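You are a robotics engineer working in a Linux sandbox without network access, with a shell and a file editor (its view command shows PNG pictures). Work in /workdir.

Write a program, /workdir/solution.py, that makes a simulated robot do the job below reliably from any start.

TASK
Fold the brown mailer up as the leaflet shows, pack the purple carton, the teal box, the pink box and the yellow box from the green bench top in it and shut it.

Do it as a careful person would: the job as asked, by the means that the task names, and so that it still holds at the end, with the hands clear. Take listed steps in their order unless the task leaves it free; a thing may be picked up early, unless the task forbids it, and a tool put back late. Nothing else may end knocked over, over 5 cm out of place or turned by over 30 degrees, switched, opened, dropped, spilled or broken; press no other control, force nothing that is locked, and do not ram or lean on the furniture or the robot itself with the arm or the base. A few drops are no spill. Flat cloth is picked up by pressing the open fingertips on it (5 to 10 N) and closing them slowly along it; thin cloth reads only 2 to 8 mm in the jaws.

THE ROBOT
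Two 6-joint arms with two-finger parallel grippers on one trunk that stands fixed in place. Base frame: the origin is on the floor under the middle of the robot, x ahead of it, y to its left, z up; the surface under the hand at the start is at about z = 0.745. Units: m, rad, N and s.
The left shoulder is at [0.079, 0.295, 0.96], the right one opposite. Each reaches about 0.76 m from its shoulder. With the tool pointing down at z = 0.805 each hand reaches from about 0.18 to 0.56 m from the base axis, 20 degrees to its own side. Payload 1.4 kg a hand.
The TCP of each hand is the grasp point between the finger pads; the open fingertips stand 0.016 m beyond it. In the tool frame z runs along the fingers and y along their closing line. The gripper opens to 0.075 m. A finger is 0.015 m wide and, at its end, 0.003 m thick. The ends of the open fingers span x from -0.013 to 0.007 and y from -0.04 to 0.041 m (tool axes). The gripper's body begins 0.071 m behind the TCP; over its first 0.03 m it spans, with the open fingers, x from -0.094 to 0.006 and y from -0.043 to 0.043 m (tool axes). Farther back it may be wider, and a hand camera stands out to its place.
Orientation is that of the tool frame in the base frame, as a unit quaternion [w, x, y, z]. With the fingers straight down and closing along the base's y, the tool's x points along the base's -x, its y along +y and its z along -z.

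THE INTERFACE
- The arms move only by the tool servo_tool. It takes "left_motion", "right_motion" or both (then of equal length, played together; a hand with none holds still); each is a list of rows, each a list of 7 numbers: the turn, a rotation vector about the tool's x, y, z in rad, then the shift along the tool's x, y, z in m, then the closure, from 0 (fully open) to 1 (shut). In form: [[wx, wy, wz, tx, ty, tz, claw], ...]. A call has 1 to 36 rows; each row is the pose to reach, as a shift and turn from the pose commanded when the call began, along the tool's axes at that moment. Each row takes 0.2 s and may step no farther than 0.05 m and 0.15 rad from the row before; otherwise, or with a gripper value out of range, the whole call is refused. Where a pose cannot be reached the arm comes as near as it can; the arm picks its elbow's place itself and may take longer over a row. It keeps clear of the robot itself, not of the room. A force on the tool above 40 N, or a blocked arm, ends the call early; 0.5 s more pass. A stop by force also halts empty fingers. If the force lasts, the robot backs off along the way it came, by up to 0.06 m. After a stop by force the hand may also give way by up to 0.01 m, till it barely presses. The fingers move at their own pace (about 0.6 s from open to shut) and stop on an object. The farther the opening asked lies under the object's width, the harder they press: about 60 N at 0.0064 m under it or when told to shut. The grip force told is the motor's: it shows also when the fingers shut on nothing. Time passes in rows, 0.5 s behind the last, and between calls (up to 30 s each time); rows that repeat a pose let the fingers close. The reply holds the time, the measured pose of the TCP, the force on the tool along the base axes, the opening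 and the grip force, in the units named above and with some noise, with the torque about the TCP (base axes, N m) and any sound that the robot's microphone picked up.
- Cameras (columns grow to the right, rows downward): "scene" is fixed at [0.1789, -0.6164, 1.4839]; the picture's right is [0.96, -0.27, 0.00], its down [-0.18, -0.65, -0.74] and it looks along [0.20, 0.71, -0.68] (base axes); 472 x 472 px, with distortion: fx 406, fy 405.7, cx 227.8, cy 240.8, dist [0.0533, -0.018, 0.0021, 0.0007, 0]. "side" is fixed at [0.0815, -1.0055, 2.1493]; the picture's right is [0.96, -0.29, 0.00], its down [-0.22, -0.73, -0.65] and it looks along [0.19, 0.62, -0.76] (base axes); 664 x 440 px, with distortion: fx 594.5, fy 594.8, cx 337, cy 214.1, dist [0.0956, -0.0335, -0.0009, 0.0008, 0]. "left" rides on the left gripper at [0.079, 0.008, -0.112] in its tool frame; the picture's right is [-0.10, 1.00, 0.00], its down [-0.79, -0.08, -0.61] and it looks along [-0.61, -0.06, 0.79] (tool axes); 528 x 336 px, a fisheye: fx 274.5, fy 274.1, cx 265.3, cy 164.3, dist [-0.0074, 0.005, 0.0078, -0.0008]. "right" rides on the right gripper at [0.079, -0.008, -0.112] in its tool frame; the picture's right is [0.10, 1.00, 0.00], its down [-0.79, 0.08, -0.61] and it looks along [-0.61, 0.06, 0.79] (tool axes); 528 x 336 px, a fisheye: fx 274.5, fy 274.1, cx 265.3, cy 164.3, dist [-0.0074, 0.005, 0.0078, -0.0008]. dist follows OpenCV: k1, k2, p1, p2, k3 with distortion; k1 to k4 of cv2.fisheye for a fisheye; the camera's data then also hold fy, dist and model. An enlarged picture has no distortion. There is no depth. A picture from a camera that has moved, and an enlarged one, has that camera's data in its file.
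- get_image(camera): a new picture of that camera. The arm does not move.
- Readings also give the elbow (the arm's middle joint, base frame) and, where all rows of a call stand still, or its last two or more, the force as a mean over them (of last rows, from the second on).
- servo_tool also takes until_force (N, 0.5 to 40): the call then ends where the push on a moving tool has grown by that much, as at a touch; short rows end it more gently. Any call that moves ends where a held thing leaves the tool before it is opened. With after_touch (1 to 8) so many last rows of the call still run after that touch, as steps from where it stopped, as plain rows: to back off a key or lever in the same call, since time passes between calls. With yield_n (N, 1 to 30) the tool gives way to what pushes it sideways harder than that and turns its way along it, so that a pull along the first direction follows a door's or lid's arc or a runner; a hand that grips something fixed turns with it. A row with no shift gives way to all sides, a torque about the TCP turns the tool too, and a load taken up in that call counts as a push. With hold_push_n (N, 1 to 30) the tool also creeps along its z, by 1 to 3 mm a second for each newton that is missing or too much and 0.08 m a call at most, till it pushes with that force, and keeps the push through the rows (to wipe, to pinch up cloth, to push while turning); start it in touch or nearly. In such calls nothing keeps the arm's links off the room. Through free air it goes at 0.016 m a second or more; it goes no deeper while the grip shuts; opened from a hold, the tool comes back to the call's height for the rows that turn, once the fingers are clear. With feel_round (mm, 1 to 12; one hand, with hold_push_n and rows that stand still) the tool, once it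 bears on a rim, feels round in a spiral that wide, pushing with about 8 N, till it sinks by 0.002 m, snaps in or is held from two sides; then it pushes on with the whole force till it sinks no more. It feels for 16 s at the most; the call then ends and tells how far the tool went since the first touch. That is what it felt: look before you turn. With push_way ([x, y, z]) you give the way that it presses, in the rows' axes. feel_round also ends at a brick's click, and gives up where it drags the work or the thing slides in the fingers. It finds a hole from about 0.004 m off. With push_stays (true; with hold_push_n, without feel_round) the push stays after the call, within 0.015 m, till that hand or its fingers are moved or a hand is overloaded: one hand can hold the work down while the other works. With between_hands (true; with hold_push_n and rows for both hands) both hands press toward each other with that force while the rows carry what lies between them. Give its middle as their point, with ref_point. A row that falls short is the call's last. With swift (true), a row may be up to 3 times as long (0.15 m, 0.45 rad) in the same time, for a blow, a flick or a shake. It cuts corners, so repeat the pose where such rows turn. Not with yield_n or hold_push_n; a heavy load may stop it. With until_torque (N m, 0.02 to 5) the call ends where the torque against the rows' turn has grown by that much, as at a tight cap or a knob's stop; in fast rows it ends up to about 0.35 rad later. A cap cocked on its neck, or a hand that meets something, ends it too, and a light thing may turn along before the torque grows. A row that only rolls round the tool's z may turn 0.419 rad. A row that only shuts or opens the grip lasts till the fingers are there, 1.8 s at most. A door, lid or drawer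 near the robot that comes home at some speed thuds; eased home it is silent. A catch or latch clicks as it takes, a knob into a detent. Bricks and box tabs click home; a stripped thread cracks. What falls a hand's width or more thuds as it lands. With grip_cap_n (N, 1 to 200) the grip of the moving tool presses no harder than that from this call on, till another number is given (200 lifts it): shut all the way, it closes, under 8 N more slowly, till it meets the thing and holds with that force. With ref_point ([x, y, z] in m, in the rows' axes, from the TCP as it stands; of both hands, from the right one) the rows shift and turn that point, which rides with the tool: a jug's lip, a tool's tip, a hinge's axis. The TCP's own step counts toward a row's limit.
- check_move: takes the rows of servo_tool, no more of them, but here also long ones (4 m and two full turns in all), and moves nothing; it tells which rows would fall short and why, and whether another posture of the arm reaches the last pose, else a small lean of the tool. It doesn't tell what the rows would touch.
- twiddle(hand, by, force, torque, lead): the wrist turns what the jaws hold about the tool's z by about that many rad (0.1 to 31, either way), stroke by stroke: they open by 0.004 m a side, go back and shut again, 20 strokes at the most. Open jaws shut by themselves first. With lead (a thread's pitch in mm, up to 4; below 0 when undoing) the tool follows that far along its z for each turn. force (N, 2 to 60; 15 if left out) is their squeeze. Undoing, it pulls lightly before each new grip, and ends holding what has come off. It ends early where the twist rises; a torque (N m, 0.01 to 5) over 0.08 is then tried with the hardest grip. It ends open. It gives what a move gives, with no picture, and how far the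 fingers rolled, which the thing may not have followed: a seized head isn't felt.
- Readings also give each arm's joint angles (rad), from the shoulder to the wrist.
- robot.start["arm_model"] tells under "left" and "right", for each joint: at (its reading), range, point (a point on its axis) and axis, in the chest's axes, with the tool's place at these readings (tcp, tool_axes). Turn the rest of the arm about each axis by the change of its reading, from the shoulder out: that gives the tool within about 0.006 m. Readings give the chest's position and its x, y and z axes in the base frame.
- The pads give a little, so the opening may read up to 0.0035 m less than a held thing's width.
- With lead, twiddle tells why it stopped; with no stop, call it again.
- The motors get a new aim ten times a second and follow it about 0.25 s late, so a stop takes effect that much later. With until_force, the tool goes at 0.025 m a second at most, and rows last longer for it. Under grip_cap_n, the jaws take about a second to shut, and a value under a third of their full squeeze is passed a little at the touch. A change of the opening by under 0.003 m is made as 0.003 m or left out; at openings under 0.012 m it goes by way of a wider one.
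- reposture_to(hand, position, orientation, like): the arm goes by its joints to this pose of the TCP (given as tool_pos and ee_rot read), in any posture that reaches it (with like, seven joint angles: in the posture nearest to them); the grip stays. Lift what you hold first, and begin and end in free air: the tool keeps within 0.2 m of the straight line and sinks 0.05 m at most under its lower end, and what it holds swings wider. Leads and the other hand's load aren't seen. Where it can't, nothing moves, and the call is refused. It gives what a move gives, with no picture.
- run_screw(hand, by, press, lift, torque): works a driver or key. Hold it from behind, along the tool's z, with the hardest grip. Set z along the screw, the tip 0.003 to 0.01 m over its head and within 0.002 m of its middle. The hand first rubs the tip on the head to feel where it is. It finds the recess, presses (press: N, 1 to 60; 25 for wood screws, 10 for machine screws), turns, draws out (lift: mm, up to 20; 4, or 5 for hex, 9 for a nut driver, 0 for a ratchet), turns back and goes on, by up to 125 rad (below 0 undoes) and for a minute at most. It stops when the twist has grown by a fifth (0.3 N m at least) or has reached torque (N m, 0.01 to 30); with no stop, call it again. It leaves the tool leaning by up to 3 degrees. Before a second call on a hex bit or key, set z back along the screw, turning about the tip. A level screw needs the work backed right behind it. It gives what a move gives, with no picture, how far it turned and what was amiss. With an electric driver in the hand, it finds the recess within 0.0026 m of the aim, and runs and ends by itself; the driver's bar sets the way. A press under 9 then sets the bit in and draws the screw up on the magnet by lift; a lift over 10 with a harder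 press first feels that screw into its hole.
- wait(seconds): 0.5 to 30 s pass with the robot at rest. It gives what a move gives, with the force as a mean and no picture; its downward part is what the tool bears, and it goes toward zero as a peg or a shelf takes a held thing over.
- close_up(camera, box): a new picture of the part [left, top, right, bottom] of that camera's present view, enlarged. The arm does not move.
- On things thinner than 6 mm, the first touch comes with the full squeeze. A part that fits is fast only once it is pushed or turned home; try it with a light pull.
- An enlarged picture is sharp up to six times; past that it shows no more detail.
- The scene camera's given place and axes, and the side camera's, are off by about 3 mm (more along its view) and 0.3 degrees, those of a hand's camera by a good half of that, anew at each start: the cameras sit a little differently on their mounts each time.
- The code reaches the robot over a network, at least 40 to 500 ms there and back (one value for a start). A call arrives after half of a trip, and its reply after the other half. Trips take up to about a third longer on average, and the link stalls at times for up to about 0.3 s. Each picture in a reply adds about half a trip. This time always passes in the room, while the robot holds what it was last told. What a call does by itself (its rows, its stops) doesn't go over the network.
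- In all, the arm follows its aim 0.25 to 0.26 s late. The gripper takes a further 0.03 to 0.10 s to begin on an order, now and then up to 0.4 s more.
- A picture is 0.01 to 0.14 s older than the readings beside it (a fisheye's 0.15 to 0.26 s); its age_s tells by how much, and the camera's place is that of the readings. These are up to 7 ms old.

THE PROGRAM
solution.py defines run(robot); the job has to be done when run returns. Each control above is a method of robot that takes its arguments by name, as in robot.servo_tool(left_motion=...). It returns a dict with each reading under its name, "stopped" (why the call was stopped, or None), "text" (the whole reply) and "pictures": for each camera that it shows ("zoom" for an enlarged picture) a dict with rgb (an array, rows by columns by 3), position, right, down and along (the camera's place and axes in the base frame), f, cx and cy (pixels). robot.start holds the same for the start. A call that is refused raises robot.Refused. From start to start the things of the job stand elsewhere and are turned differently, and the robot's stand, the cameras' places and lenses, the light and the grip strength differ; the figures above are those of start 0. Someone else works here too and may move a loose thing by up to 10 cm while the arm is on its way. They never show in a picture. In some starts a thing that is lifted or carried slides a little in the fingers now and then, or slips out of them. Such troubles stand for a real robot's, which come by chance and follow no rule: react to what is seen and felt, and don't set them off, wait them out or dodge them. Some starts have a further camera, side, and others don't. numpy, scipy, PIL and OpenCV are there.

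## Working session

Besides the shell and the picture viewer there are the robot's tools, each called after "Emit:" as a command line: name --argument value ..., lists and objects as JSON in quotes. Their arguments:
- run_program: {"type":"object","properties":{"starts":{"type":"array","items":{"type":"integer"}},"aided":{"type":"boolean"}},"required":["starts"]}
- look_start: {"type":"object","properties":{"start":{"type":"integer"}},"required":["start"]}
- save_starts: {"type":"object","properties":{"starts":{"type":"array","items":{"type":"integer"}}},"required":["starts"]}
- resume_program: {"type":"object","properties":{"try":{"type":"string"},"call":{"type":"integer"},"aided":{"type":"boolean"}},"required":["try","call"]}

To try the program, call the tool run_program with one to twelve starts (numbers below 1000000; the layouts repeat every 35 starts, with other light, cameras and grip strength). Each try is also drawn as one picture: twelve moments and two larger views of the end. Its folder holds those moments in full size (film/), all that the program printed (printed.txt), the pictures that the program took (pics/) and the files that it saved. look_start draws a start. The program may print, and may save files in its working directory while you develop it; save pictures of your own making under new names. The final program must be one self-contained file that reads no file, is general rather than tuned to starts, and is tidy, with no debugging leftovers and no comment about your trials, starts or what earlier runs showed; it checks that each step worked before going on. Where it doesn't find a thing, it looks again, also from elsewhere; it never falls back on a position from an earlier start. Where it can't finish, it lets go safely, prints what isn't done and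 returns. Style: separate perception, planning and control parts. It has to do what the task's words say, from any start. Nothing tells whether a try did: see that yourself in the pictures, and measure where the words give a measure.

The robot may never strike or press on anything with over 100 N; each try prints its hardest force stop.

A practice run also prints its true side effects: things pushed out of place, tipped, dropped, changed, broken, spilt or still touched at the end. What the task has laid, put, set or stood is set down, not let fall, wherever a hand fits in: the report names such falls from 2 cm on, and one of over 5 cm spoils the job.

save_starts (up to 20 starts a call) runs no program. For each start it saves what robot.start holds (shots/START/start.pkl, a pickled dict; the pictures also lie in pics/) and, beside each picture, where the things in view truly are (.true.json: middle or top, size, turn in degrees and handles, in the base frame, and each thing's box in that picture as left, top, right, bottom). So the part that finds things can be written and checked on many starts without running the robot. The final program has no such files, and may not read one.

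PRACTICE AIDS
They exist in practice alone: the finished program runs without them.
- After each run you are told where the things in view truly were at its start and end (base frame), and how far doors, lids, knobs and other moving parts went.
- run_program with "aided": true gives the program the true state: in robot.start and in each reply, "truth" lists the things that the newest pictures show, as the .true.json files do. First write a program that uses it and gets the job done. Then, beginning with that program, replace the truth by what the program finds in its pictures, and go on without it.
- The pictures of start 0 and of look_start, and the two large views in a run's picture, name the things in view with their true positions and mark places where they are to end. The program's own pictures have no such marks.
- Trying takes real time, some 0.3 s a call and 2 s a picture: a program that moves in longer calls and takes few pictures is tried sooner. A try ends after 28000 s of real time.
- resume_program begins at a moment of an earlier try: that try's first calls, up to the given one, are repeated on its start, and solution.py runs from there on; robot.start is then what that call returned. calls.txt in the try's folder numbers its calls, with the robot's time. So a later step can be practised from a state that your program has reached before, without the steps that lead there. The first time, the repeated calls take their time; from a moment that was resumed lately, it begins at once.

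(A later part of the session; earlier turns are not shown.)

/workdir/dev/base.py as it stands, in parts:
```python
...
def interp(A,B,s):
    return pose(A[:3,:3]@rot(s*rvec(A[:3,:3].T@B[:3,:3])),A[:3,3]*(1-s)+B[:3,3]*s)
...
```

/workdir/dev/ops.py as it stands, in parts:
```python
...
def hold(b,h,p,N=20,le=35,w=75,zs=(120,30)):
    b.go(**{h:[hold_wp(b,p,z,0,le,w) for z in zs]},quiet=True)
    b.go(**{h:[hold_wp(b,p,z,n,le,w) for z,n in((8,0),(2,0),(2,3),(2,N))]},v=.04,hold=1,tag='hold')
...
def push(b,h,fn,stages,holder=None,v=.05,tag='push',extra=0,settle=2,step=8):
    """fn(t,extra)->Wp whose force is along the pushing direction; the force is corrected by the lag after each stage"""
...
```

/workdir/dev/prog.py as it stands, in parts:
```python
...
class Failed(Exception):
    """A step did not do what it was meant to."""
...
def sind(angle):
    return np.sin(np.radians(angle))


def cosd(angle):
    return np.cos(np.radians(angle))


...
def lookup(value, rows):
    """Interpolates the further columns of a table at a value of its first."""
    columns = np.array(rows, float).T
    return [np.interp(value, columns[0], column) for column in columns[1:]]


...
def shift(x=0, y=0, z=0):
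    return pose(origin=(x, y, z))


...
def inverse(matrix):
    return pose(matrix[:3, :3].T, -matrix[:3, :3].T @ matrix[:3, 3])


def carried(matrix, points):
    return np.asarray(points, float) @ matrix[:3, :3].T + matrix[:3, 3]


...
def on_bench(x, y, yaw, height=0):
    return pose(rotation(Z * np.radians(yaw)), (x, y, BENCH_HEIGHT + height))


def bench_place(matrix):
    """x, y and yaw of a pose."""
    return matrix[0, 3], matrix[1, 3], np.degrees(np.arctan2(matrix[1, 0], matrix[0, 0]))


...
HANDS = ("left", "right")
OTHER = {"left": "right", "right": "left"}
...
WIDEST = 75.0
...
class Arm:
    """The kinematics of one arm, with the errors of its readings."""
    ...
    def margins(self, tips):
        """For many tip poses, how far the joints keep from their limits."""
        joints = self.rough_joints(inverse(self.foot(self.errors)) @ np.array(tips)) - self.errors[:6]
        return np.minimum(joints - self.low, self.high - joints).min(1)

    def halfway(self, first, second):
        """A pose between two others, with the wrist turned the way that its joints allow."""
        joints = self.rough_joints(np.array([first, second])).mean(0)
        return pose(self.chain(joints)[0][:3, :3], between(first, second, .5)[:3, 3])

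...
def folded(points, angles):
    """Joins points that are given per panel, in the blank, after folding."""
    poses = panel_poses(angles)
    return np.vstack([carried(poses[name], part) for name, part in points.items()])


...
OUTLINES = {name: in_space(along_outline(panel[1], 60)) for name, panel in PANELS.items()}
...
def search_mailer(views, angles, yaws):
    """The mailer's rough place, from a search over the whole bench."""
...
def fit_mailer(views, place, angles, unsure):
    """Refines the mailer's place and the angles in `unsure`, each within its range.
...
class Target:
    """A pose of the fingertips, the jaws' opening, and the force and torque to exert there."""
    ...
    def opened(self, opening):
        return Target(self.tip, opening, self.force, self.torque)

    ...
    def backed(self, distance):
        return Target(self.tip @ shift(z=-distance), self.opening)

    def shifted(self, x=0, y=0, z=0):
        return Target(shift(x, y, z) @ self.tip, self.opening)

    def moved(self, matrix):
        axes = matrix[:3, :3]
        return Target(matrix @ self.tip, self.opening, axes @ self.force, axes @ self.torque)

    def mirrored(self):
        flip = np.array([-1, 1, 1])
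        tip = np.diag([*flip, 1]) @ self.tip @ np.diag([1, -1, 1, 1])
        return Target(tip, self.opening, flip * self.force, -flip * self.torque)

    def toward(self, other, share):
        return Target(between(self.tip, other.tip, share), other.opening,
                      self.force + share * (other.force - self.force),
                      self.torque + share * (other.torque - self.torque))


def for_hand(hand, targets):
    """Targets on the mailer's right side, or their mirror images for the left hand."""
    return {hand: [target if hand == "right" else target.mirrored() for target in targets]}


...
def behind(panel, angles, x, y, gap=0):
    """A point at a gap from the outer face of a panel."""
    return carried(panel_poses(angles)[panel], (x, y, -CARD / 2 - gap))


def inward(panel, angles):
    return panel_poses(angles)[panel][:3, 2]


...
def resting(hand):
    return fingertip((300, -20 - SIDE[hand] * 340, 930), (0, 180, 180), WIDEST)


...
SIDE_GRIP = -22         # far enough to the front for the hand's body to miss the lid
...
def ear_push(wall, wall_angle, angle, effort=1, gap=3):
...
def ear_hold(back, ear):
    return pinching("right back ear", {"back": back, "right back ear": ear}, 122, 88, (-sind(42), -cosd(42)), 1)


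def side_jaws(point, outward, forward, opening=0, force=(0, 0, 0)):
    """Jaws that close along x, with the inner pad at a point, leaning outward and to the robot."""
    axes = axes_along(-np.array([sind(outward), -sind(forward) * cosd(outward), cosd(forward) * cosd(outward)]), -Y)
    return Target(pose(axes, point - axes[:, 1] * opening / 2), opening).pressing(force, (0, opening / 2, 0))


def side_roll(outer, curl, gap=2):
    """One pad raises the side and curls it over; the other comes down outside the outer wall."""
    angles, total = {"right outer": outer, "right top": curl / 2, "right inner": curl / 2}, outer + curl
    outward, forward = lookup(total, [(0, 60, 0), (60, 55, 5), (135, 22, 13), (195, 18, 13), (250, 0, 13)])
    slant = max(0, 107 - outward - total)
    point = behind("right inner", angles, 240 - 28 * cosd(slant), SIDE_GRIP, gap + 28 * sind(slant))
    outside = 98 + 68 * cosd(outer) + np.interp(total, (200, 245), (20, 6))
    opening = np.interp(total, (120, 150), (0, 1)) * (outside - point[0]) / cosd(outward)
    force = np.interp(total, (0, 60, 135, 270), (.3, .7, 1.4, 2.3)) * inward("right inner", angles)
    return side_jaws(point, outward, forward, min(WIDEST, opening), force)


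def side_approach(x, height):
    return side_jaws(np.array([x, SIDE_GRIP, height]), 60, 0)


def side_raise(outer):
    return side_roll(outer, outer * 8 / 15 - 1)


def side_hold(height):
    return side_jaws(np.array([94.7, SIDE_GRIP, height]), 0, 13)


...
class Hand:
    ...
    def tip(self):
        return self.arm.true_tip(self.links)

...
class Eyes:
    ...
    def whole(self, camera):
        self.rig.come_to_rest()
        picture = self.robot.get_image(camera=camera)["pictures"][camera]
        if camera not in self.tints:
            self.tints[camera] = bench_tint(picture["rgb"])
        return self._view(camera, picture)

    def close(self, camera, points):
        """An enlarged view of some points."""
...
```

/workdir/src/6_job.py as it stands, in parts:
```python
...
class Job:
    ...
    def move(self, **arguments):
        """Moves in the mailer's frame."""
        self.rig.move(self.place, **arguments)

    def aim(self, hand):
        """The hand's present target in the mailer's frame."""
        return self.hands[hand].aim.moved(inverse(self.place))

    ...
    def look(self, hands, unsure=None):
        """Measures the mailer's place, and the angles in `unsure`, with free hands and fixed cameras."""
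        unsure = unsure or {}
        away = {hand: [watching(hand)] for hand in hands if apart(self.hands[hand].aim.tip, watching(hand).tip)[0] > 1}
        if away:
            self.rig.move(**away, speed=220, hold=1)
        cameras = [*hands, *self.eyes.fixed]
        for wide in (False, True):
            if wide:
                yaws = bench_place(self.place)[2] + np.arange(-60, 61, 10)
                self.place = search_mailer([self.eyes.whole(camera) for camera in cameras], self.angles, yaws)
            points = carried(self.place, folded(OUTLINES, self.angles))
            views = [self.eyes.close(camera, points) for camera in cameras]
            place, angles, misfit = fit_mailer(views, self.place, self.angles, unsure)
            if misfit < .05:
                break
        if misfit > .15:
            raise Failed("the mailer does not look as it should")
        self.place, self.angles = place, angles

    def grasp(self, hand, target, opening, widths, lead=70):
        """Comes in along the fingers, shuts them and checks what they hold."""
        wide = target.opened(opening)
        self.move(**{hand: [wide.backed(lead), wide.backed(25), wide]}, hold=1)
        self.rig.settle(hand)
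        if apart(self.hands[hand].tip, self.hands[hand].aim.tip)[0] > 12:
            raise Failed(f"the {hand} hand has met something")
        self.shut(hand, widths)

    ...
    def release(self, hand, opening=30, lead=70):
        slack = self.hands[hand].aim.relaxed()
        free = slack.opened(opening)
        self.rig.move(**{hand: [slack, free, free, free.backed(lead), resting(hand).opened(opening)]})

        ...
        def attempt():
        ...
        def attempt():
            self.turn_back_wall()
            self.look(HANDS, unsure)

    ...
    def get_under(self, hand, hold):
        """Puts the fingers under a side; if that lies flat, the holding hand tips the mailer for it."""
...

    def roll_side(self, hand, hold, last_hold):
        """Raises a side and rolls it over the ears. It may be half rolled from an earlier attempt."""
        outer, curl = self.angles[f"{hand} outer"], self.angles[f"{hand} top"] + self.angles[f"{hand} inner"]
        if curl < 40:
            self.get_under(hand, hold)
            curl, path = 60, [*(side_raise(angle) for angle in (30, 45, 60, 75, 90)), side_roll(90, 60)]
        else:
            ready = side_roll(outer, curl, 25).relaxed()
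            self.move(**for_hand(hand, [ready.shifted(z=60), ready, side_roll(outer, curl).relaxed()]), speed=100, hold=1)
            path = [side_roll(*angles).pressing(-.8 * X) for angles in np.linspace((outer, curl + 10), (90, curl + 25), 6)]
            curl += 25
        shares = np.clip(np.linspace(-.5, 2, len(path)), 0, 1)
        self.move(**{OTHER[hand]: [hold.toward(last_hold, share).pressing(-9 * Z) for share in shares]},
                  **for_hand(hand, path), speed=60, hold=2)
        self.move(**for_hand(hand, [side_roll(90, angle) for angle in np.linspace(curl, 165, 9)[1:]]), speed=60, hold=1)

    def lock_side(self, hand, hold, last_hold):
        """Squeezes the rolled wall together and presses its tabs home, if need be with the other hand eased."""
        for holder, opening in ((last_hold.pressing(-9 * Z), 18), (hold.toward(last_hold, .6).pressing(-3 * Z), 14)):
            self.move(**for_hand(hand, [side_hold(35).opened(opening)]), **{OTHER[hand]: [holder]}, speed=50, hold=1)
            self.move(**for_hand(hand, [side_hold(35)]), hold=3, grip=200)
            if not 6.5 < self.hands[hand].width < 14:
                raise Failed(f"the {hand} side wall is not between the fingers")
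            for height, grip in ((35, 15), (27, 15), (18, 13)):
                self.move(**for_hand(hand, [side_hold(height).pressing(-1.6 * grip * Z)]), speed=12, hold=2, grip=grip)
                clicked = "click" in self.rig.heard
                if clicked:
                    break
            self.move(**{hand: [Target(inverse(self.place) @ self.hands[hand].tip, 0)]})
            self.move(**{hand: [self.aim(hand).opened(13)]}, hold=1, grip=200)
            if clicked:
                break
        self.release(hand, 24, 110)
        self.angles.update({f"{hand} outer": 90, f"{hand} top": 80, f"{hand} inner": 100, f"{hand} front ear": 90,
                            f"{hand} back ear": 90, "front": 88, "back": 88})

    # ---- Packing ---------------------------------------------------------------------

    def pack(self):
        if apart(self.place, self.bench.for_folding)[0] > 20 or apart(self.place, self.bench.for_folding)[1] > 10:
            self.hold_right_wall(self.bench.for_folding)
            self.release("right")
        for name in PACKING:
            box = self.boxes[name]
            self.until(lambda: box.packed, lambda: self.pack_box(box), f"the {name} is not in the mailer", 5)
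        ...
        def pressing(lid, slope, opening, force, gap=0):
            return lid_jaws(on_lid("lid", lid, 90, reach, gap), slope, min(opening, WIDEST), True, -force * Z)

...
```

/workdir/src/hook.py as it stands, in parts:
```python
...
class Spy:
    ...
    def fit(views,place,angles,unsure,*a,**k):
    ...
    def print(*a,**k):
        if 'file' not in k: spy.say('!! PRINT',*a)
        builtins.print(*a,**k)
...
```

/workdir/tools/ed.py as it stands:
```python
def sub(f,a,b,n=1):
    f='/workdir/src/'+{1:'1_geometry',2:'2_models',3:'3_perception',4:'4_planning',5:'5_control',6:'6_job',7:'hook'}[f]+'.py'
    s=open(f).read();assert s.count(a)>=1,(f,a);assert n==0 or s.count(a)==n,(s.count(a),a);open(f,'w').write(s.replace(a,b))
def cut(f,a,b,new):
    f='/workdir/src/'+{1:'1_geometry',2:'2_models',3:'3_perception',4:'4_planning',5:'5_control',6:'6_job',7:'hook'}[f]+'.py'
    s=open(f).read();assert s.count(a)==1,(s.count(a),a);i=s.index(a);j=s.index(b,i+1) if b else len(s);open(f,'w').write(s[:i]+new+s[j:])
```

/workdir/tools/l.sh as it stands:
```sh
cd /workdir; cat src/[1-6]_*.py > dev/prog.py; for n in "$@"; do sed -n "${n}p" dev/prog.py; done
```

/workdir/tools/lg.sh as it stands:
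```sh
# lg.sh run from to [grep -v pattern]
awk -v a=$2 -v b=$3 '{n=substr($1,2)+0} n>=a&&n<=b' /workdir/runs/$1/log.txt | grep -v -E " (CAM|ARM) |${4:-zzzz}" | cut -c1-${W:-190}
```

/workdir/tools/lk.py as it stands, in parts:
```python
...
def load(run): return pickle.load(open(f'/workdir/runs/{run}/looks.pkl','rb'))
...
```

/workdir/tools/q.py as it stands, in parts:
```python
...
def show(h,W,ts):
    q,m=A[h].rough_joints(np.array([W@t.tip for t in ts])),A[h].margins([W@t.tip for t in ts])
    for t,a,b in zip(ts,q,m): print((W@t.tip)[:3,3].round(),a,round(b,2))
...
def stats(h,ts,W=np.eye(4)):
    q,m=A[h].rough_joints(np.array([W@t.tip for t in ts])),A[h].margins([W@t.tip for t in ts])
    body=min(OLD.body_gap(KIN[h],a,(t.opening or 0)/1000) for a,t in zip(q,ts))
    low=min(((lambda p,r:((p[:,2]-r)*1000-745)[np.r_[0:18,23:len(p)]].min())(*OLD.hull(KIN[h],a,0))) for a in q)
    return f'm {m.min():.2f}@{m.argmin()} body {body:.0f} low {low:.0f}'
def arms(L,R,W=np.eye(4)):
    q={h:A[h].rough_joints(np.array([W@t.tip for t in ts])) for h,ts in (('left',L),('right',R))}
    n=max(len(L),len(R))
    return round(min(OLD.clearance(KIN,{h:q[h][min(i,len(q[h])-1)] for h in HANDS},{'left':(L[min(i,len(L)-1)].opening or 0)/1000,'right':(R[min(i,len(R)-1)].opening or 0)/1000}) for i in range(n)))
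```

```bash
cd /workdir; sed -n '/def park/,/def hold_front_wall/p' src/6_job.py; sed -n '/^FRONT_DEPTH/,/^def handle/p' src/4_planning.py
```

```text
    def park(self, box, reserved=()):
        """Takes a box to the bench's left end, by way of the middle if need be."""
        relay = [on_bench(RELAY[0] + dx, RELAY[1], yaw) for dx in (0, 40) for yaw in range(-180, 180, 15)]
        for _ in range(6):
            hand = "left" if box.place[1, 3] > RELAY[1] - 50 else "right"
            if self.hands[OTHER[hand]].aim.tip[2, 3] < 920:
                self.rig.move(**{OTHER[hand]: [resting(OTHER[hand])]}, speed=220)
            try:
                if hand == "left" and self.transfer(hand, box, parking_places(
                        self.hands[hand].arm, box, self.bench, [*self.others(box), *reserved])):
                    return
                if not self.transfer(hand, box, relay):
                    self.draw_nearer(hand, box)
            except Failed as failure:
                print(f"Trying again: {failure}.")
                self.let_go()
        raise Failed(f"the {box.name} could not be moved")

    def clear_bench(self):
        def distance(box):
            return length(box.place[:2, 3] - self.hands["left" if box.place[1, 3] > 0 else "right"].arm.shoulder[:2])

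        # The carton is packed with the hand more upright than the rest, so the nearest place is kept for it.
        carton = Box("purple carton", BOX_SIZES["purple carton"])
        places = parking_places(self.hands["left"].arm, carton, self.bench, [])
        carton.place, reserved = places[0] if places else None, [carton] * bool(places)
        for box in sorted(self.boxes.values(), key=lambda box: (box.place[1, 3] < 0, distance(box))):
            reserved = [] if box.name == carton.name else reserved
            self.park(box, reserved)
        self.rig.move(**{hand: [resting(hand)] for hand in HANDS}, speed=220)

    # ---- The front and back walls ----------------------------------------------------

    def slide_blank(self):
        goal = self.bench.for_front

        def there():
            distance, angle = apart(self.place, goal)
            return distance < 12 and angle < 6

        def stroke():
            end = next_slide(self.place, goal, self.bench)
            paths = {name: sliding(hand.arm, self.place, end, self.bench) for name, hand in self.hands.items()}
            self.rig.move(**{hand: [path[0].shifted(z=80), path[0].shifted(z=22)] for hand, path in paths.items()})
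            self.rig.move(**{hand: [path[0].shifted(z=7), path[0].relaxed(), path[0].relaxed().pressing(-3 * Z), path[0]]
                             for hand, path in paths.items()}, speed=40, hold=1)
            self.rig.move(**paths, speed=60)
            self.rig.move(**{hand: [path[-1].shifted(z=1).pressing(-2 * Z), path[-1].shifted(z=15), path[-1].shifted(z=70)]
                             for hand, path in paths.items()}, speed=100)
            self.place = between(self.place, end, .8)
            self.look(HANDS)

        self.until(there, stroke, "the blank would not slide into place", 14, {})

    def raise_front_wall(self):
        unsure, pushed = {"front": (-2, 110)}, []

        def attempt():
            if self.angles["front"] < (18 if pushed else 8):
                pushed.clear()
                self.slide_blank()
                self.lift_front_edge()
            else:
                pushed.append(True)
                self.push_front_wall()
            self.look(HANDS, unsure)

        self.look(HANDS)
        self.until(lambda: self.angles["front"] > 62, attempt, "the front wall does not stand", 9, unsure)

    def lift_front_edge(self):
        """Pinches the front wall between its crease and its edge, and tips it up."""
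        self.rig.move(right=[resting("right")], speed=220)
        self.move(left=[spanning_front(0, WIDEST, height=height) for height in (70, 20, 14)])
        self.move(left=[spanning_front(0, WIDEST, height=6)], speed=50, hold=1)
        self.move(left=[spanning_front(0, WIDEST, height=5)], from_reading=True, hold=1)
        self.move(left=[spanning_front(0, WIDEST, *forces) for forces in ((0, 0), (2, 0), (4, 2), (11, 7), (11, 7), (16, 2))],
                  speed=20, hold=1)
        self.move(left=[spanning_front(0, FRONT_DEPTH + 3, 16, 2).opened(FRONT_DEPTH - 6)], hold=6, grip=12)
        span = self.hands["left"].width
        self.move(left=[spanning_front(angle, span, 18, -min(4, angle / 6)).opened(span - 6)
                        for angle in np.linspace(7, 33, 4)], spin=41, hold=1)
        self.move(left=[spanning_front(angle, span, 18).opened(span - 6) for angle in (33, 26, 20)], spin=9)
        self.move(left=[spanning_front(20, span + 1, 16).opened(WIDEST), spanning_front(20, WIDEST, 2),
                        spanning_front(20, WIDEST, height=10), spanning_front(13, WIDEST, height=25),
                        spanning_front(0, WIDEST, height=70)], spin=23, speed=80, grip=200)
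        self.angles["front"] = 12

    def push_front_wall(self):
        """The left hand holds the base down while the right pushes the wall well past upright."""
        start = min(self.angles["front"], 60)

        def target_at(angle, extra):
            force = np.interp(angle, (30, 55, 75, 143), (3.5, 3.5, 5.5, 6.5)) + extra
            return front_push(angle, force * np.clip((angle - start) / (10 + .8 * start), 0, 1))

        def holder(push):
            return HOLDING_DOWN.pressing(-.7 * push.force * (1, 1, 0) - 14 * Z)

        ready = front_push(start, 0).shifted(y=-19, z=3)
        self.move(left=[HOLDING_DOWN.shifted(z=90), HOLDING_DOWN.shifted(z=24)], right=[resting("right").moved(inverse(self.place))])
        self.move(left=[HOLDING_DOWN.shifted(z=7), HOLDING_DOWN, HOLDING_DOWN.pressing(-3 * Z), holder(ready)], speed=40, hold=1)
        self.move(right=[ready.shifted(z=85), ready.shifted(z=22)])
        self.move(right=[ready], speed=50, hold=1)
        self.rig.settle("right")
        self.move(right=[front_push(start, 0).shifted(y=-3)], speed=50)
        extra = self.push_over("right", target_at, [start, *[a for a in (40, 65, 85, 105, 125, 143) if a > start + 10]], holder)
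        self.rig.wait(12)
        path = [front_push(angle, max(0, (6.5 + extra) * (angle - 88) / 55)) for angle in (135, 125, 115, 105, 95, 85, 75)]
        self.move(right=path, left=[holder(target) for target in path], speed=40, hold=1)
        self.move(right=[path[-1].backed(70), resting("right").moved(inverse(self.place))])
        self.move(left=[HOLDING_DOWN.pressing(-2 * Z), HOLDING_DOWN.shifted(z=15), HOLDING_DOWN.shifted(z=110)], speed=120)
        self.angles["front"] = 82

    def raise_back_wall(self):
        unsure = {"front": (45, 110), "back": (-3, 100)}

        def attempt():
            self.turn_back_wall()
            self.look(HANDS, unsure)

        self.until(lambda: self.angles["back"] > 52, attempt, "the back wall does not stand", 3, unsure)

    def turn_back_wall(self):
        """The right hand props the blank up, and the left takes the back wall and turns it over."""
        start, front = self.bench.for_back, self.angles["front"]
        self.rig.move(left=[resting("left")])
        self.grasp("right", front_hold(front), 40, (1, 5), 55)
        self.rig.move(start, right=[front_hold(front).shifted(z=3)], speed=80)
        self.rig.move(propped(start, 24), right=[front_hold(front - 5.5)], speed=100, spin=29, hold=1)
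        try:
            self.rig.move(propped(start, 24), left=[back_hold(0, 20, -185, 95).opened(60), back_hold(0).opened(60)], hold=1)
            self.shut("left", (1, 8))
        except Failed:
            self.release("left", 60)
            self.rig.move(start, right=[front_hold(front)], speed=100, spin=29)
            self.place = start
            raise
        self.release("right", 40, 35)
        self.rig.move(left=[back_turn(start, angle) for angle in np.linspace(0, 138, 19)[1:]], speed=80, spin=29, hold=1)
        self.rig.wait(15)
        self.place = on_bench(420, start[1, 3], -88)
        self.move(left=[back_hold(angle).pressing(-(1 + (angle - 85) / 27) * Z) for angle in (125, 110, 95, 85)],
                  spin=23, hold=1)
        self.release("left", 30, 60)
        self.angles["back"] = 68

    # ---- The ears and side walls -----------------------------------------------------

    def fold_ears(self):
        for hand in HANDS:
            ears = [f"{hand} front ear", f"{hand} back ear"]
            unsure = {"front": (45, 110), "back": (40, 100), **dict.fromkeys(ears, (-20, 130))}

            def attempt():
                self.hold_front_wall(OTHER[hand])
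                self.look([hand], {"back": (40, 100)})
                for wall, ear in zip(("front", "back"), ears):
                    if self.angles[ear] < 60:
                        self.fold_ear(hand, wall)
                self.rig.move(**{hand: [resting(hand)]})
                self.release(OTHER[hand])
                self.look(HANDS, unsure)

            self.until(lambda: min(self.angles[ear] for ear in ears) >= 60, attempt, f"a {hand} ear stands out", 4, unsure)

    def hold_front_wall(self, hand):
FRONT_DEPTH = 68
HOLDING_DOWN = fingertip((-25, 32, 1), (20, 150, 90))


def spanning_front(angle, span, inner=0, outer=0, height=-3):
    """One pad on the front wall's crease and one at its edge, each pressing down so hard."""
    crease = np.array([55, -59, CARD])
    edge = carried(panel_poses({"front": angle})["front"], (55, -127, 0)) + Z * CARD / 2
    way = unit(edge - crease - Z * CARD * (angle <= 0))
    axes = np.column_stack([-X, -way, np.cross(X, way)]) @ rotation(Y * np.radians(-10))
    target = Target(pose(axes, crease + Z * height + way * span / 2 - 6 * axes[:, 0]), span)
    return target.pressing(-inner * Z, (6, span / 2, 0)).pressing(-outer * Z, (6, -span / 2, 0))


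def front_push(angle, force):
    """One pad of the open jaws lifts the front wall by its edge, then pushes it over well below that."""
    low, inset = max(0, 60 - angle), np.interp(angle, (12, 40, 75, 130), (8, 15, 31, 23))
    pad = behind("front", {"front": angle}, 52, -127 + inset * cosd(low), inset * sind(low) + min(2, angle / 30))
    axes, panel = leaning(30, -90, 90), panel_poses({"front": angle})["front"]
    target = Target(pose(axes, np.maximum(pad, (-np.inf, -np.inf, 7)) - 22 * axes[:, 1]), 44)
    return target.pressing(force * (panel[:3, 2] + low / 60 * panel[:3, 1]), (0, 22, 0))


def front_hold(angle):
    return pinching("front", {"front": angle}, 45, -105, (0, 1), -1)


def propped(place, angle):
    """The blank tilted up on its right and far corners, so that a hand gets under its left."""
    return place @ turn_about((240, 53, 0), (-94, 162, 0), angle)


def back_hold(angle, slant=29, x=-118, y=108):
    return pinching("back", {"back": angle}, x, y, (cosd(slant), -sind(slant)), -1)


def back_turn(start, angle):
    """In the base frame: the back wall is turned up while the blank comes down and swings round."""
    x, y, yaw = bench_place(start)
    x, yaw, tilt = lookup(angle, [(0, x, yaw, 24), (30, x, -60, 12), (60, 410, -75, 0), (100, 420, -88, 0)])
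    moment = 30 + 2 * angle
    target = back_hold(angle).moved(propped(on_bench(x, y, yaw), tilt))
    down = moment / 118 + np.interp(angle, (70, 130), (0, 2))
    return Target(target.tip, 0, -down * Z, .6 * moment * on_bench(x, y, yaw)[:3, 0])


# ---- The ears and side walls (planned on the right side) -----------------------------

SIDE_GRIP = -22         # far enough to the front for the hand's body to miss the lid


def handle(angle):
```

```bash
cd /workdir; W=170 sh tools/lg.sh 073_start24 186 199 "zzz"; echo; W=170 sh tools/lg.sh 073_start24 280 301 "zzz"; echo;  W=170 sh tools/lg.sh 073_start8 256 270 "zzz"; echo; W=170 sh tools/lg.sh 073_start19 228 237 "zzz"
```

```text
#187 371s LOOK raise_front_wall d(0.5 -0.2 -0.2) f=11/12 mis 0.003 0.2s 
#188 379s push_front_wall l(-25 32 25)e(-6 -3 -3) r(201 -358 185)e(-2 -0 0) | 
#189 381s push_front_wall l(-25 32 1)e(0 -1 1)F(0 0 -14) | 
#190 387s push_front_wall r(52 -122 43)e(-5 -11 -8) | 
#191 389s push_front_wall r(52 -122 21)e(-4 -3 -4) | 
#192 390s push_front_wall r(52 -122 21)e(1 4 2) | 
#193 391s push_front_wall r(52 -122 21)e(-2 1 -0) | 
#194 393s push_front_wall r(52 -106 18)e(-2 -2 -4) | 
#195 395s !! stopped in row 5 (right hand): the arm was blocked (hand on something outside); the commanded pose is now the measured one
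#197 398s !! failed push_over stopped in row 5 (right hand): the arm was blocked (hand on something outside); the commanded pose is now the measured one
#197 398s !! PRINT Trying again: stopped in row 5 (right hand): the arm was blocked (hand on something outside); the commanded pose is now the measured one.
#198 399s let_go l(-26 30 1)e(-0 0 -0) r(49 -96 35)e(-0 -1 -0) | f=23
#199 401s let_go l(-44 41 58)e(6 -3 3) | f=14

#280 611s fold_ear l(-135 -74 20)e(1 -3 -2) | 
#281 615s fold_ear l(-63 -34 20)e(3 -2 -0)F(1 -1 -0) | Lfe=160
#283 621s fold_ear l(-122 -29 20)e(0 -1 -1) | Lfe=91
#284 623s fold_ear l(-192 -44 75)e(5 8 4) | 
#285 629s !! stopped in row 25 (right hand): the force on the tool passed its limit at 40 N (the readings are from after the stop); the commanded pose is now the measured
#288 632s fold_ear l(-135 78 16)e(1 -4 4) | 
#289 636s fold_ear l(-63 41 27)e(-0 4 2)F(1 1 -0) | b=66 Lbe=148
#291 653s fold_ear l(-122 33 26)e(1 3 2) | Lbe=90
#292 654s fold_ear l(-192 18 81)e(1 5 -1) | 
#293 658s fold_ears l(-321 -84 185)e(1 0 -0) | 
#294 664s release r(358 -90 185)e(-0 3 -1) | 
#295 668s fold_ears l(-201 -70 230)e(-0 1 2) r(169 -73 230)e(0 1 -4) | 
#300 670s LOOK fold_ears d(1.1 -0.0 0.4) f=80/90 b=66/66 Lfe=106/91 Lbe=95/90 mis 0.002 0.9s !! OFF
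#301 677s hold_front_wall l(-322 -82 185)e(1 0 -3) | f=81

#256 507s bring l(-50 -63 29)e(2 8 1)w2.1 | f=87 M(394 -5 3 -90 1)
#257 508s bring l(-50 -59 27)e(2 3 -0)F(0 0 -14)w2.1 | f=89 M(388 -4 2 -91 0)
#261 510s LOOK fold_ears d(-0.9 -1.7 0.5) b=65/65 mis 0.003 0.2s 
#262 514s fold_ear r(135 -74 20)e(-2 0 -1) | 
#263 518s fold_ear r(63 -34 20)e(-2 -4 -0)F(-1 -1 -0) | Rfe=163
#265 524s fold_ear r(122 -29 20)e(-1 -0 1) | Rfe=92
#266 525s fold_ear r(192 -44 75)e(0 4 2) | 
#267 531s fold_ear r(135 81 12)e(-2 5 9) | Rbe=4
#268 532s !! stopped in row 3 (right hand): the force on the tool passed its limit at 40 N (the readings are from after the stop); the commanded pose is now the measured 
#270 534s !! failed fold_ear stopped in row 3 (right hand): the force on the tool passed its limit at 40 N (the readings are from after the stop); the commanded pose is n
#270 534s !! PRINT Trying again: stopped in row 3 (right hand): the force on the tool passed its limit at 40 N (the readings are from after the stop); the commanded pose 

#231 436s LOOK fold_ears d(1.4 -0.9 0.1) b=78/78 mis 0.003 0.2s 
#232 440s fold_ear l(-135 -74 20)e(4 0 -3) | 
#233 444s fold_ear l(-63 -34 20)e(4 -4 0)F(1 -1 -0) | Lfe=160
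#235 450s fold_ear l(-122 -29 20)e(1 0 -1) | Lfe=90
#236 451s fold_ear l(-192 -44 75)e(2 6 3) | 
#236 451s !! failed fold_ear a pose is out of reach
#236 451s !! PRINT Trying again: a pose is out of reach.
#237 453s let_go l(-192 -44 75)e(1 1 3) r(50 -62 27)e(-1 3 2)w2.2 | 
```

```bash
cd /workdir; cat > /tmp/e1.py <<'E'
import sys; sys.path.insert(0,'tools')
from ed import *
# --- planning: side
sub(4,"SIDE_GRIP = -22         # far enough to the front for the hand's body to miss the lid",
"SIDE_GRIP, SIDE_LEAN = -14, 25      # so far to the front and so leaning, the hand's body misses the lid")
cut(4,"def side_roll(","def side_approach(",'''def side_roll(outer, curl, room=20):
    """One pad raises the side and curls it over; the other comes down outside the outer wall."""
    angles, total = {"right outer": outer, "right top": curl / 2, "right inner": curl / 2}, outer + curl
    outward, forward = lookup(total, [(0, 60, 0), (60, 55, 8), (135, 22, SIDE_LEAN), (195, 18, SIDE_LEAN), (250, 0, SIDE_LEAN)])
    slant, inset = max(0, 107 - outward - total), np.interp(total, (195, 245), (28, 18))
    point = behind("right inner", angles, 240 - inset * cosd(slant), SIDE_GRIP, 2 + inset * sind(slant))
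    outside = 99.6 + 68 * cosd(outer) + np.interp(total, (185, 220), (room, min(room, 3)))
    opening = np.interp(total, (120, 150), (0, 1)) * (outside - point[0]) / cosd(outward)
    force = np.interp(total, (0, 60, 135, 270), (.3, .7, 1.4, 2.3)) * inward("right inner", angles)
    return side_jaws(point, outward, forward, min(WIDEST, opening), force)


def side_right(outer, force, gap=1, outward=60, opening=WIDEST):
    """The outer pad rights a wall that is curled already, while the inner one comes over the curl."""
    angles = {"right outer": outer}
    jaws = side_jaws(behind("right outer", angles, 152, SIDE_GRIP, gap), outward, SIDE_LEAN * (75 - outward) / 57, opening)
    return Target(jaws.tip @ shift(y=opening), opening).pressing(force * inward("right outer", angles), (0, -opening / 2, 0))


''')
sub(4,"SIDE_GRIP, height]), 0, 13)","SIDE_GRIP, height]), 0, SIDE_LEAN)")
# --- job: side
cut(6,"    def roll_side(self","    # ---- Packing",'''    def roll_side(self, hand, hold, last_hold):
        """Raises a side and rolls it over the ears. It may be half rolled from an earlier attempt."""
        outer, curl = self.angles[f"{hand} outer"], self.angles[f"{hand} top"] + self.angles[f"{hand} inner"]
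        if curl < 40:
            self.get_under(hand, hold)
            curl, room, path = 60, 20, [*(side_raise(angle) for angle in (30, 45, 60, 75, 90)), side_roll(90, 60)]
        else:
            ready = side_right(outer, 0, 14)
            self.move(**for_hand(hand, [ready.backed(70), ready]), speed=100, hold=1)
            path = [side_right(angle, force) for angle, force in np.linspace((outer, 0), (90, 2.5), 6)]
            path += [side_right(90, 2, 1, *jaws) for jaws in np.linspace((60, WIDEST), (22, 52), 6)[1:]]
            curl, room = 90, 0
        path, shares = for_hand(hand, path)[hand], np.clip(np.linspace(-.3, .9, len(path)), 0, .45)
        holds = [hold.toward(last_hold, share).pressing(-9 * Z - push.force * X) for share, push in zip(shares, path)]
        self.move(**{hand: path, OTHER[hand]: holds}, speed=60, hold=2)
        self.move(**for_hand(hand, [side_roll(90, angle, room) for angle in np.linspace(curl, 165, 9)[1:]]),
                  **{OTHER[hand]: [*holds[-1:] * 3, hold.toward(last_hold, .45).pressing(-9 * Z)]}, speed=60, hold=1)

    def lock_side(self, hand, hold, last_hold):
        """Squeezes the rolled wall together and presses its tabs home, if need be with the other hand eased."""
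        for holder in (last_hold.pressing(-9 * Z), hold.toward(last_hold, .6).pressing(-3 * Z)):
            self.squeeze_side(hand)
            self.move(**{OTHER[hand]: [holder]}, speed=50)
            for height, grip in ((26, 15), (18, 15), (9, 13)):
                self.move(**for_hand(hand, [side_hold(height).pressing(-1.6 * grip * Z)]), speed=12, hold=2, grip=grip)
                clicked = "click" in self.rig.heard
                if clicked:
                    break
            self.move(**{hand: [Target(inverse(self.place) @ self.hands[hand].tip, 0)]})
            self.move(**{hand: [self.aim(hand).opened(13)]}, hold=1, grip=200)
            if clicked:
                break
        self.release(hand, 24, 110)
        self.angles.update({f"{hand} outer": 90, f"{hand} top": 80, f"{hand} inner": 100, f"{hand} front ear": 90,
                            f"{hand} back ear": 90, "front": 89, "back": 90})

    def squeeze_side(self, hand):
        """Shuts the jaws on the rolled wall, lower down if its tabs stick on the floor."""
        for height in (24, 18, 13):
            self.move(**for_hand(hand, [side_hold(height).opened(max(self.hands[hand].width, 20))]), speed=50, hold=1)
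            self.move(**for_hand(hand, [side_hold(height)]), hold=3, grip=200)
            if 6.5 < self.hands[hand].width < 12:
                return
            if not 6.5 < self.hands[hand].width < 24:
                break
        raise Failed(f"the {hand} side wall is not between the fingers")

''')
# --- look
cut(6,"        cameras = [*hands, *self.eyes.fixed]\n","    def grasp(",'''        cameras, fits = [*hands, *self.eyes.fixed], []
        for wide in (False, True):
            place = self.place
            if wide:
                yaws = bench_place(place)[2] + np.arange(-60, 61, 10)
                place = search_mailer([self.eyes.whole(camera) for camera in cameras], self.angles, yaws)
            views = [self.eyes.close(camera, carried(place, folded(OUTLINES, self.angles))) for camera in cameras]
            place, angles, misfit = fit_mailer(views, place, self.angles, unsure)
            fits.append((misfit + .02 * wide, place, angles))
            if misfit < .06:
                break
        misfit, place, angles = min(fits, key=lambda fit: fit[0])
        if misfit > .15:
            raise Failed("the mailer does not look as it should")
        self.place, self.angles = place, angles

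''')
E
python3 /tmp/e1.py; sh tools/l.sh; python3 - <<'E'
import sys; sys.path.insert(0,'tools')
from q import *
for W in (on_bench(387,0,-90),on_bench(387,-100,-90)):
  for h in HANDS:
    m=lambda ts:for_hand(h,ts)[h]
    P=[side_raise(a) for a in (18,30,45,60,75,90)]+[side_roll(90,c) for c in np.linspace(60,165,9)]+[side_hold(z) for z in (45,24,9)]
    R=[side_right(50,0,14).backed(70),side_right(40,0,14)]+[side_right(a,0) for a in (50,70,90)]+[side_right(90,2,1,*j) for j in np.linspace((60,75),(22,52),6)]+[side_roll(90,100,0)]
    o=[ear_hold(80,95).mirrored()] if h=='right' else [side_hold(45)]
    print(h,stats(h,m(P),W),'|',stats(h,m(R),W),'| arms',*[arms(*( (o,m(X_)) if h=='right' else (m(X_),o)),W) for X_ in (P,R)])
for t in P+R: print(t.tip[:3,3].round(),round(t.opening or 0),'in',carried(t.tip,(0,(t.opening or 0)/2,0)).round(),'out',carried(t.tip,(0,-(t.opening or 0)/2,0)).round(),'corner',carried(t.tip,(-94,0,-87)).round())
for b in (60,66,72,78,84,90):
    r=ear_push('back',b,0,0,14);P=[r.shifted(70,-15,55),r.shifted(50,0,10),r]+[ear_push('back',b,a) for a in np.linspace(0,148,8)]
    print(b,stats('left',for_hand('left',P)['left'],on_bench(387,0,-90)),r.tip[:3,3].round(),A['left'].margins([on_bench(387,0,-90)@t.tip for t in for_hand('left',P)['left']]))
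E
```

```text
left m 0.54@0 body 48 low 39 | m 0.49@0 body 50 low 62 | arms 37 92
right m 0.54@0 body 48 low 39 | m 0.49@0 body 50 low 61 | arms 30 87
left m 0.54@0 body 48 low 39 | m 0.53@0 body 50 low 62 | arms 41 95
right m 0.38@0 body 48 low 39 | m 0.31@0 body 50 low 61 | arms 31 84
[212. -14.  31.] 0 in [212. -14.  31.] out [212. -14.  31.] corner [289.  77.  79.]
[195. -14.  63.] 0 in [195. -14.  63.] out [195. -14.  63.] corner [271.  75. 114.]
[168. -14.  90.] 0 in [168. -14.  90.] out [168. -14.  90.] corner [244.  70. 150.]
[137. -14. 106.] 0 in [137. -14. 106.] out [137. -14. 106.] corner [206.  61. 183.]
[103. -14. 111.] 0 in [103. -14. 111.] out [103. -14. 111.] corner [163.  50. 204.]
[ 83. -14.  99.] 31 in [ 69. -14. 105.] out [ 97. -14.  92.] corner [131.  38. 205.]
[ 91. -14.  86.] 61 in [ 63. -14.  98.] out [119. -14.  74.] corner [136.  38. 194.]
[ 88. -14.  77.] 66 in [ 58. -14.  90.] out [119. -14.  65.] corner [132.  38. 186.]
[ 87. -14.  68.] 69 in [ 55. -14.  80.] out [119. -14.  56.] corner [129.  37. 178.]
[ 85. -14.  59.] 67 in [ 54. -14.  71.] out [117. -14.  48.] corner [126.  37. 170.]
[ 82. -14.  52.] 59 in [ 54. -14.  61.] out [111. -14.  44.] corner [117.  36. 165.]
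[ 80. -14.  45.] 51 in [ 55. -14.  50.] out [105. -14.  40.] corner [105.  35. 160.]
[ 81. -14.  37.] 44 in [ 59. -14.  40.] out [103. -14.  34.] corner [ 97.  35. 154.]
[ 84. -14.  29.] 37 in [ 66. -14.  30.] out [103. -14.  28.] corner [ 90.  34. 148.]
[ 89. -14.  24.] 27 in [ 75. -14.  24.] out [103. -14.  24.] corner [ 89.  34. 143.]
[ 95. -14.  45.] 0 in [ 95. -14.  45.] out [ 95. -14.  45.] corner [ 95.  34. 164.]
[ 95. -14.  24.] 0 in [ 95. -14.  24.] out [ 95. -14.  24.] corner [ 95.  34. 143.]
[ 95. -14.   9.] 0 in [ 95. -14.   9.] out [ 95. -14.   9.] corner [ 95.  34. 128.]
[187. -18. 100.] 75 in [168. -18. 133.] out [205. -18.  67.] corner [267.  71. 146.]
[131. -14.  57.] 75 in [112. -14.  89.] out [149. -14.  24.] corner [211.  75. 103.]
[116. -14.  74.] 75 in [ 97. -14. 106.] out [135. -14.  41.] corner [196.  75. 119.]
[100. -14.  84.] 75 in [ 82. -14. 116.] out [119. -14.  51.] corner [180.  75. 130.]
[ 82. -14.  88.] 75 in [ 63. -14. 120.] out [101. -14.  55.] corner [162.  75. 134.]
[ 82. -14.  88.] 75 in [ 63. -14. 120.] out [101. -14.  55.] corner [162.  75. 134.]
[ 79. -14.  83.] 70 in [ 58. -14. 111.] out [101. -14.  55.] corner [156.  70. 142.]
[ 78. -14.  79.] 66 in [ 55. -14. 102.] out [101. -14.  55.] corner [150.  65. 149.]
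[ 77. -14.  74.] 61 in [ 53. -14.  93.] out [101. -14.  55.] corner [142.  58. 157.]
[ 76. -14.  70.] 57 in [ 52. -14.  84.] out [101. -14.  55.] corner [134.  50. 165.]
[ 77. -14.  66.] 52 in [ 53. -14.  76.] out [101. -14.  55.] corner [123.  42. 171.]
[ 77. -14.  62.] 48 in [ 54. -14.  71.] out [ 99. -14.  54.] corner [117.  37. 173.]
60 m 0.23@0 body 181 low 6 [135.  82.  10.] [0.2303 0.3041 0.4311 0.4671 0.5868 0.7036 0.809  0.8043 0.7403 0.6593 0.5905]
66 m 0.23@0 body 182 low 8 [135.  81.  12.] [0.229  0.305  0.432  0.4717 0.596  0.717  0.809  0.8042 0.7383 0.6571 0.5884]
72 m 0.23@0 body 183 low 10 [135.  80.  15.] [0.229  0.3071 0.4342 0.4772 0.6056 0.7305 0.8089 0.8042 0.7365 0.655  0.5864]
78 m 0.23@0 body 185 low 12 [135.  78.  17.] [0.2302 0.3104 0.4376 0.4834 0.6153 0.7439 0.8088 0.8041 0.7348 0.6531 0.5844]
84 m 0.23@0 body 186 low 14 [135.  76.  19.] [0.2324 0.3149 0.4422 0.4902 0.6252 0.7571 0.8088 0.8041 0.7333 0.6513 0.5826]
90 m 0.24@0 body 188 low 15 [135.  74.  20.] [0.2358 0.3204 0.4479 0.4976 0.6351 0.7699 0.8087 0.8041 0.7321 0.6498 0.581 ]
```

```bash
cd /workdir; W=150 sh tools/lg.sh 073_start19 218 232 "zzz"; W=150 sh tools/lg.sh 073_start19 238 275 "let_go|grasp" | head -24;  python3 - <<'E'
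import sys; sys.path.insert(0,'tools')
from q import *
r=ear_push('back',78,0,0,14);show('left',on_bench(387,0,-90),for_hand('left',[r.shifted(70,-15,55),r.shifted(50,0,10),r])['left']);print(A['left'].low,A['left'].high)
first,st=pickle.load(open('runs/073_start19/states.pkl','rb'));print(sorted(st));s=st[231];a=Arm('left',first);a.errors=s['hands']['left'][0];print(a.errors.round(3),bench_place(s['job']['place']),s['job']['angles'])
E
```

```text
#221 420s LOOK raise_back_wall d(0.5 -0.9 -0.1) f=74/75 b=80/86 mis 0.004 0.4s 
#221 420s == STEP fold the ears in | 
#222 424s hold_front_wall r(316 -131 185)e(-1 0 -4) | 
#223 429s grasp r(50 -66 26)e(0 -2 -2) | b=79
#224 430s grasp r(50 -66 26)e(-0 1 1) | 
#225 431s shut r(50 -66 26)e(-0 1 1)w2.2 | 
#226 433s bring r(7 -93 29)e(-1 8 2)w2.2 | f=87 M(405 -1 2 -92 1)
#227 435s bring r(50 -59 27)e(-2 5 4)F(0 0 -14)w2.2 | f=89 M(401 -1 1 -93 0)
#231 436s LOOK fold_ears d(1.4 -0.9 0.1) b=78/78 mis 0.003 0.2s 
#232 440s fold_ear l(-135 -74 20)e(4 0 -3) | 
#242 467s fold_ears l(-200 -79 230)e(2 3 3) r(170 -73 230)e(-0 1 -4) | 
#247 468s LOOK fold_ears d(0.7 -0.9 0.1) f=81/82 b=78/78 Lfe=92/90 Lbe=0/-0 mis 0.002 0.6s 
#248 473s hold_front_wall r(361 -84 185)e(-0 -1 -4) | 
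#252 481s shut r(50 -63 27)e(0 -1 -1)w1.9 | b=77
#253 482s bring r(50 -62 29)e(-1 7 1)w1.9 | f=87
#254 484s bring r(50 -59 27)e(-1 3 1)F(0 0 -14)w1.9 | f=89
#258 485s LOOK fold_ears d(0.1 -0.6 0.0) b=77/76 mis 0.003 0.2s 
#259 492s fold_ear l(-135 78 16)e(5 2 6) | Louter=0
#260 495s fold_ear l(-63 41 27)e(0 3 1)F(1 1 -0) | Lbe=148 b=65
#262 511s fold_ear l(-122 33 26)e(-0 1 0) | Lbe=90
#263 513s fold_ear l(-192 18 81)e(-3 4 2) | 
#264 516s fold_ears l(-319 -91 185)e(1 2 3) | 
#265 521s release r(361 -89 185)e(-1 2 -3) | 
#266 525s fold_ears l(-199 -75 230)e(1 4 5) r(171 -75 230)e(-2 2 -4) | 
#271 526s LOOK fold_ears d(0.1 -1.1 0.4) f=82/89 b=65/64 Lfe=94/90 Lbe=93/90 mis 0.002 0.7s 
#272 531s hold_front_wall l(-320 -87 185)e(0 -1 -1) | f=82
[450. 205. 817.] [-0.0989  1.0516  1.1561  1.3057  0.9234  0.735 ] 0.23
[465. 185. 772.] [-0.0532  1.1916  1.0635  1.2255  0.9075  0.789 ] 0.31
[465. 135. 762.] [0.0536 1.184  1.1158 1.0982 0.8761 0.9202] 0.44
[-2.5831 -1.5359  0.4    -1.5359  0.0349 -2.0595] [3.0194 2.0595 3.0543 1.5359 3.1067 2.0595]
[0, 69, 73, 135, 142, 152, 162, 177, 201, 221, 231, 247, 258, 271, 282, 300, 311, 323, 333, 356, 366, 384, 401, 417, 428, 444, 458]
[  0.002  -0.007   0.011  -0.053   0.017   0.015   0.034   0.024   0.081 -19.443  -2.729  -1.192   0.008  -0.003   0.037  -2.317  -1.545   2.737   0.002
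  -0.002   0.      0.002  -0.001   0.   ] (np.float64(390.75), np.float64(-1.5), np.float64(-91.0)) {'base': 0.0, 'front': 90, 'back': np.float64(78.0), 'lid': 0.0, 'tuck': 0.0, 'left front ear': 0.0, 'right front ear': 0.0, 'left back ear': 0.0, 'right back ear': 0.0, 'left outer': 0.0, 'right outer': 0.0, 'left top': 0.0, 'right top': 0.0, 'left inner': 0.0, 'right inner': 0.0, 'left wing': 0.0, 'right wing': 0.0}
```

```bash
cd /workdir; python3 - <<'E'
import sys; sys.path.insert(0,'tools')
from q import *
W=on_bench(387,0,-90)
a=ear_push('front',90,55,0).shifted(70,-15,55).mirrored()
for b_ in (66,78):
  b=ear_push('back',b_,0,0,14).shifted(70,-15,55).mirrored()
  show('left',W,[a.toward(b,s) for s in np.linspace(0,1,7)])
m=Target(inverse(W)@A['left'].halfway(W@a.tip,W@b.tip))
print();show('left',W,[a.toward(m,s) for s in np.linspace(0,1,4)]+[m.toward(b,s) for s in np.linspace(0,1,4)])
r=resting('left').moved(inverse(W));print(); show('left',W,[r.toward(b,s) for s in np.linspace(0,1,6)])
print(); show('left',W,[r.toward(a,s) for s in np.linspace(0,1,6)])
E
```

```text
[343. 192. 820.] [ 0.1065  0.2099  2.2577  0.5687  0.9147 -1.3994] 0.66
[362. 194. 819.] [ 0.0992  0.3611  2.0535  0.6758  0.9542 -1.0088] 0.86
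[380. 196. 818.] [ 0.0722  0.5268  1.8342  0.8101  0.9768 -0.6483] 0.73
[398. 198. 816.] [ 0.0334  0.6936  1.6147  0.9561  0.9836 -0.3039] 0.58
[416. 201. 815.] [-0.0113  0.8492  1.411   1.0986  0.976   0.0355] 0.44
[435. 203. 814.] [-0.0567  0.9801  1.2433  1.2214  0.9554  0.379 ] 0.31
[453. 205. 812.] [-0.0983  1.0718  1.1344  1.3068  0.9232  0.7357] 0.23
[343. 192. 820.] [ 0.1065  0.2099  2.2577  0.5687  0.9147 -1.3994] 0.66
[361. 194. 820.] [ 0.0993  0.358   2.0545  0.6778  0.9542 -1.0086] 0.86
[379. 196. 819.] [ 0.0724  0.521   1.837   0.8131  0.9768 -0.6481] 0.72
[397. 198. 819.] [ 0.0335  0.685   1.6202  0.9591  0.9836 -0.3037] 0.58
[414. 201. 818.] [-0.0114  0.8373  1.4207  1.1009  0.976   0.0354] 0.44
[432. 203. 817.] [-0.057   0.9643  1.2586  1.2221  0.9555  0.3787] 0.31
[450. 205. 817.] [-0.0989  1.0516  1.1561  1.3057  0.9234  0.735 ] 0.23

[343. 192. 820.] [ 0.1065  0.2099  2.2577  0.5687  0.9147 -1.3994] 0.66
[361. 194. 820.] [ 0.0868  0.3679  2.0492  0.6867  0.9295 -1.0249] 0.85
[379. 196. 819.] [ 0.0509  0.5326  1.8372  0.8168  0.9299 -0.6725] 0.72
[397. 198. 819.] [ 0.0061  0.6907  1.6376  0.9448  0.9188 -0.3294] 0.59
[397. 198. 819.] [ 0.0061  0.6907  1.6376  0.9448  0.9188 -0.3294] 0.59
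[414. 201. 818.] [-0.0281  0.832   1.4476  1.0761  0.9335  0.0239] 0.46
[432. 203. 817.] [-0.0645  0.9562  1.2815  1.2011  0.9352  0.3759] 0.33
[450. 205. 817.] [-0.0989  1.0516  1.1561  1.3057  0.9234  0.735 ] 0.23

[300. 320. 930.] [-0.0709  0.0539  1.9051  1.1825  1.5708 -0.0709] 0.35
[330. 297. 907.] [-0.0757  0.2844  1.756   1.2119  1.4666  0.1019] 0.32
[360. 274. 885.] [-0.0851  0.4987  1.5994  1.2487  1.3468  0.2607] 0.29
[390. 251. 862.] [-0.0941  0.6983  1.4423  1.2837  1.215   0.4134] 0.25
[420. 228. 839.] [-0.0996  0.8832  1.2916  1.3071  1.0732  0.5681] 0.23
[450. 205. 817.] [-0.0989  1.0516  1.1561  1.3057  0.9234  0.735 ] 0.23

[300. 320. 930.] [-0.0709  0.0539  1.9051  1.1825  1.5708 -0.0709] 0.35
[309. 294. 908.] [-0.0117  0.0047  2.0328  1.0166  1.454  -0.3031] 0.52
[317. 269. 886.] [ 0.0322 -0.0125  2.1416  0.8627  1.3236 -0.5454] 0.67
[326. 243. 864.] [ 0.0631  0.0122  2.2233  0.7272  1.184  -0.8037] 0.81
[335. 217. 842.] [ 0.0858  0.0863  2.2664  0.6224  1.0437 -1.0856] 0.79
[343. 192. 820.] [ 0.1065  0.2099  2.2577  0.5687  0.9147 -1.3994] 0.66
```

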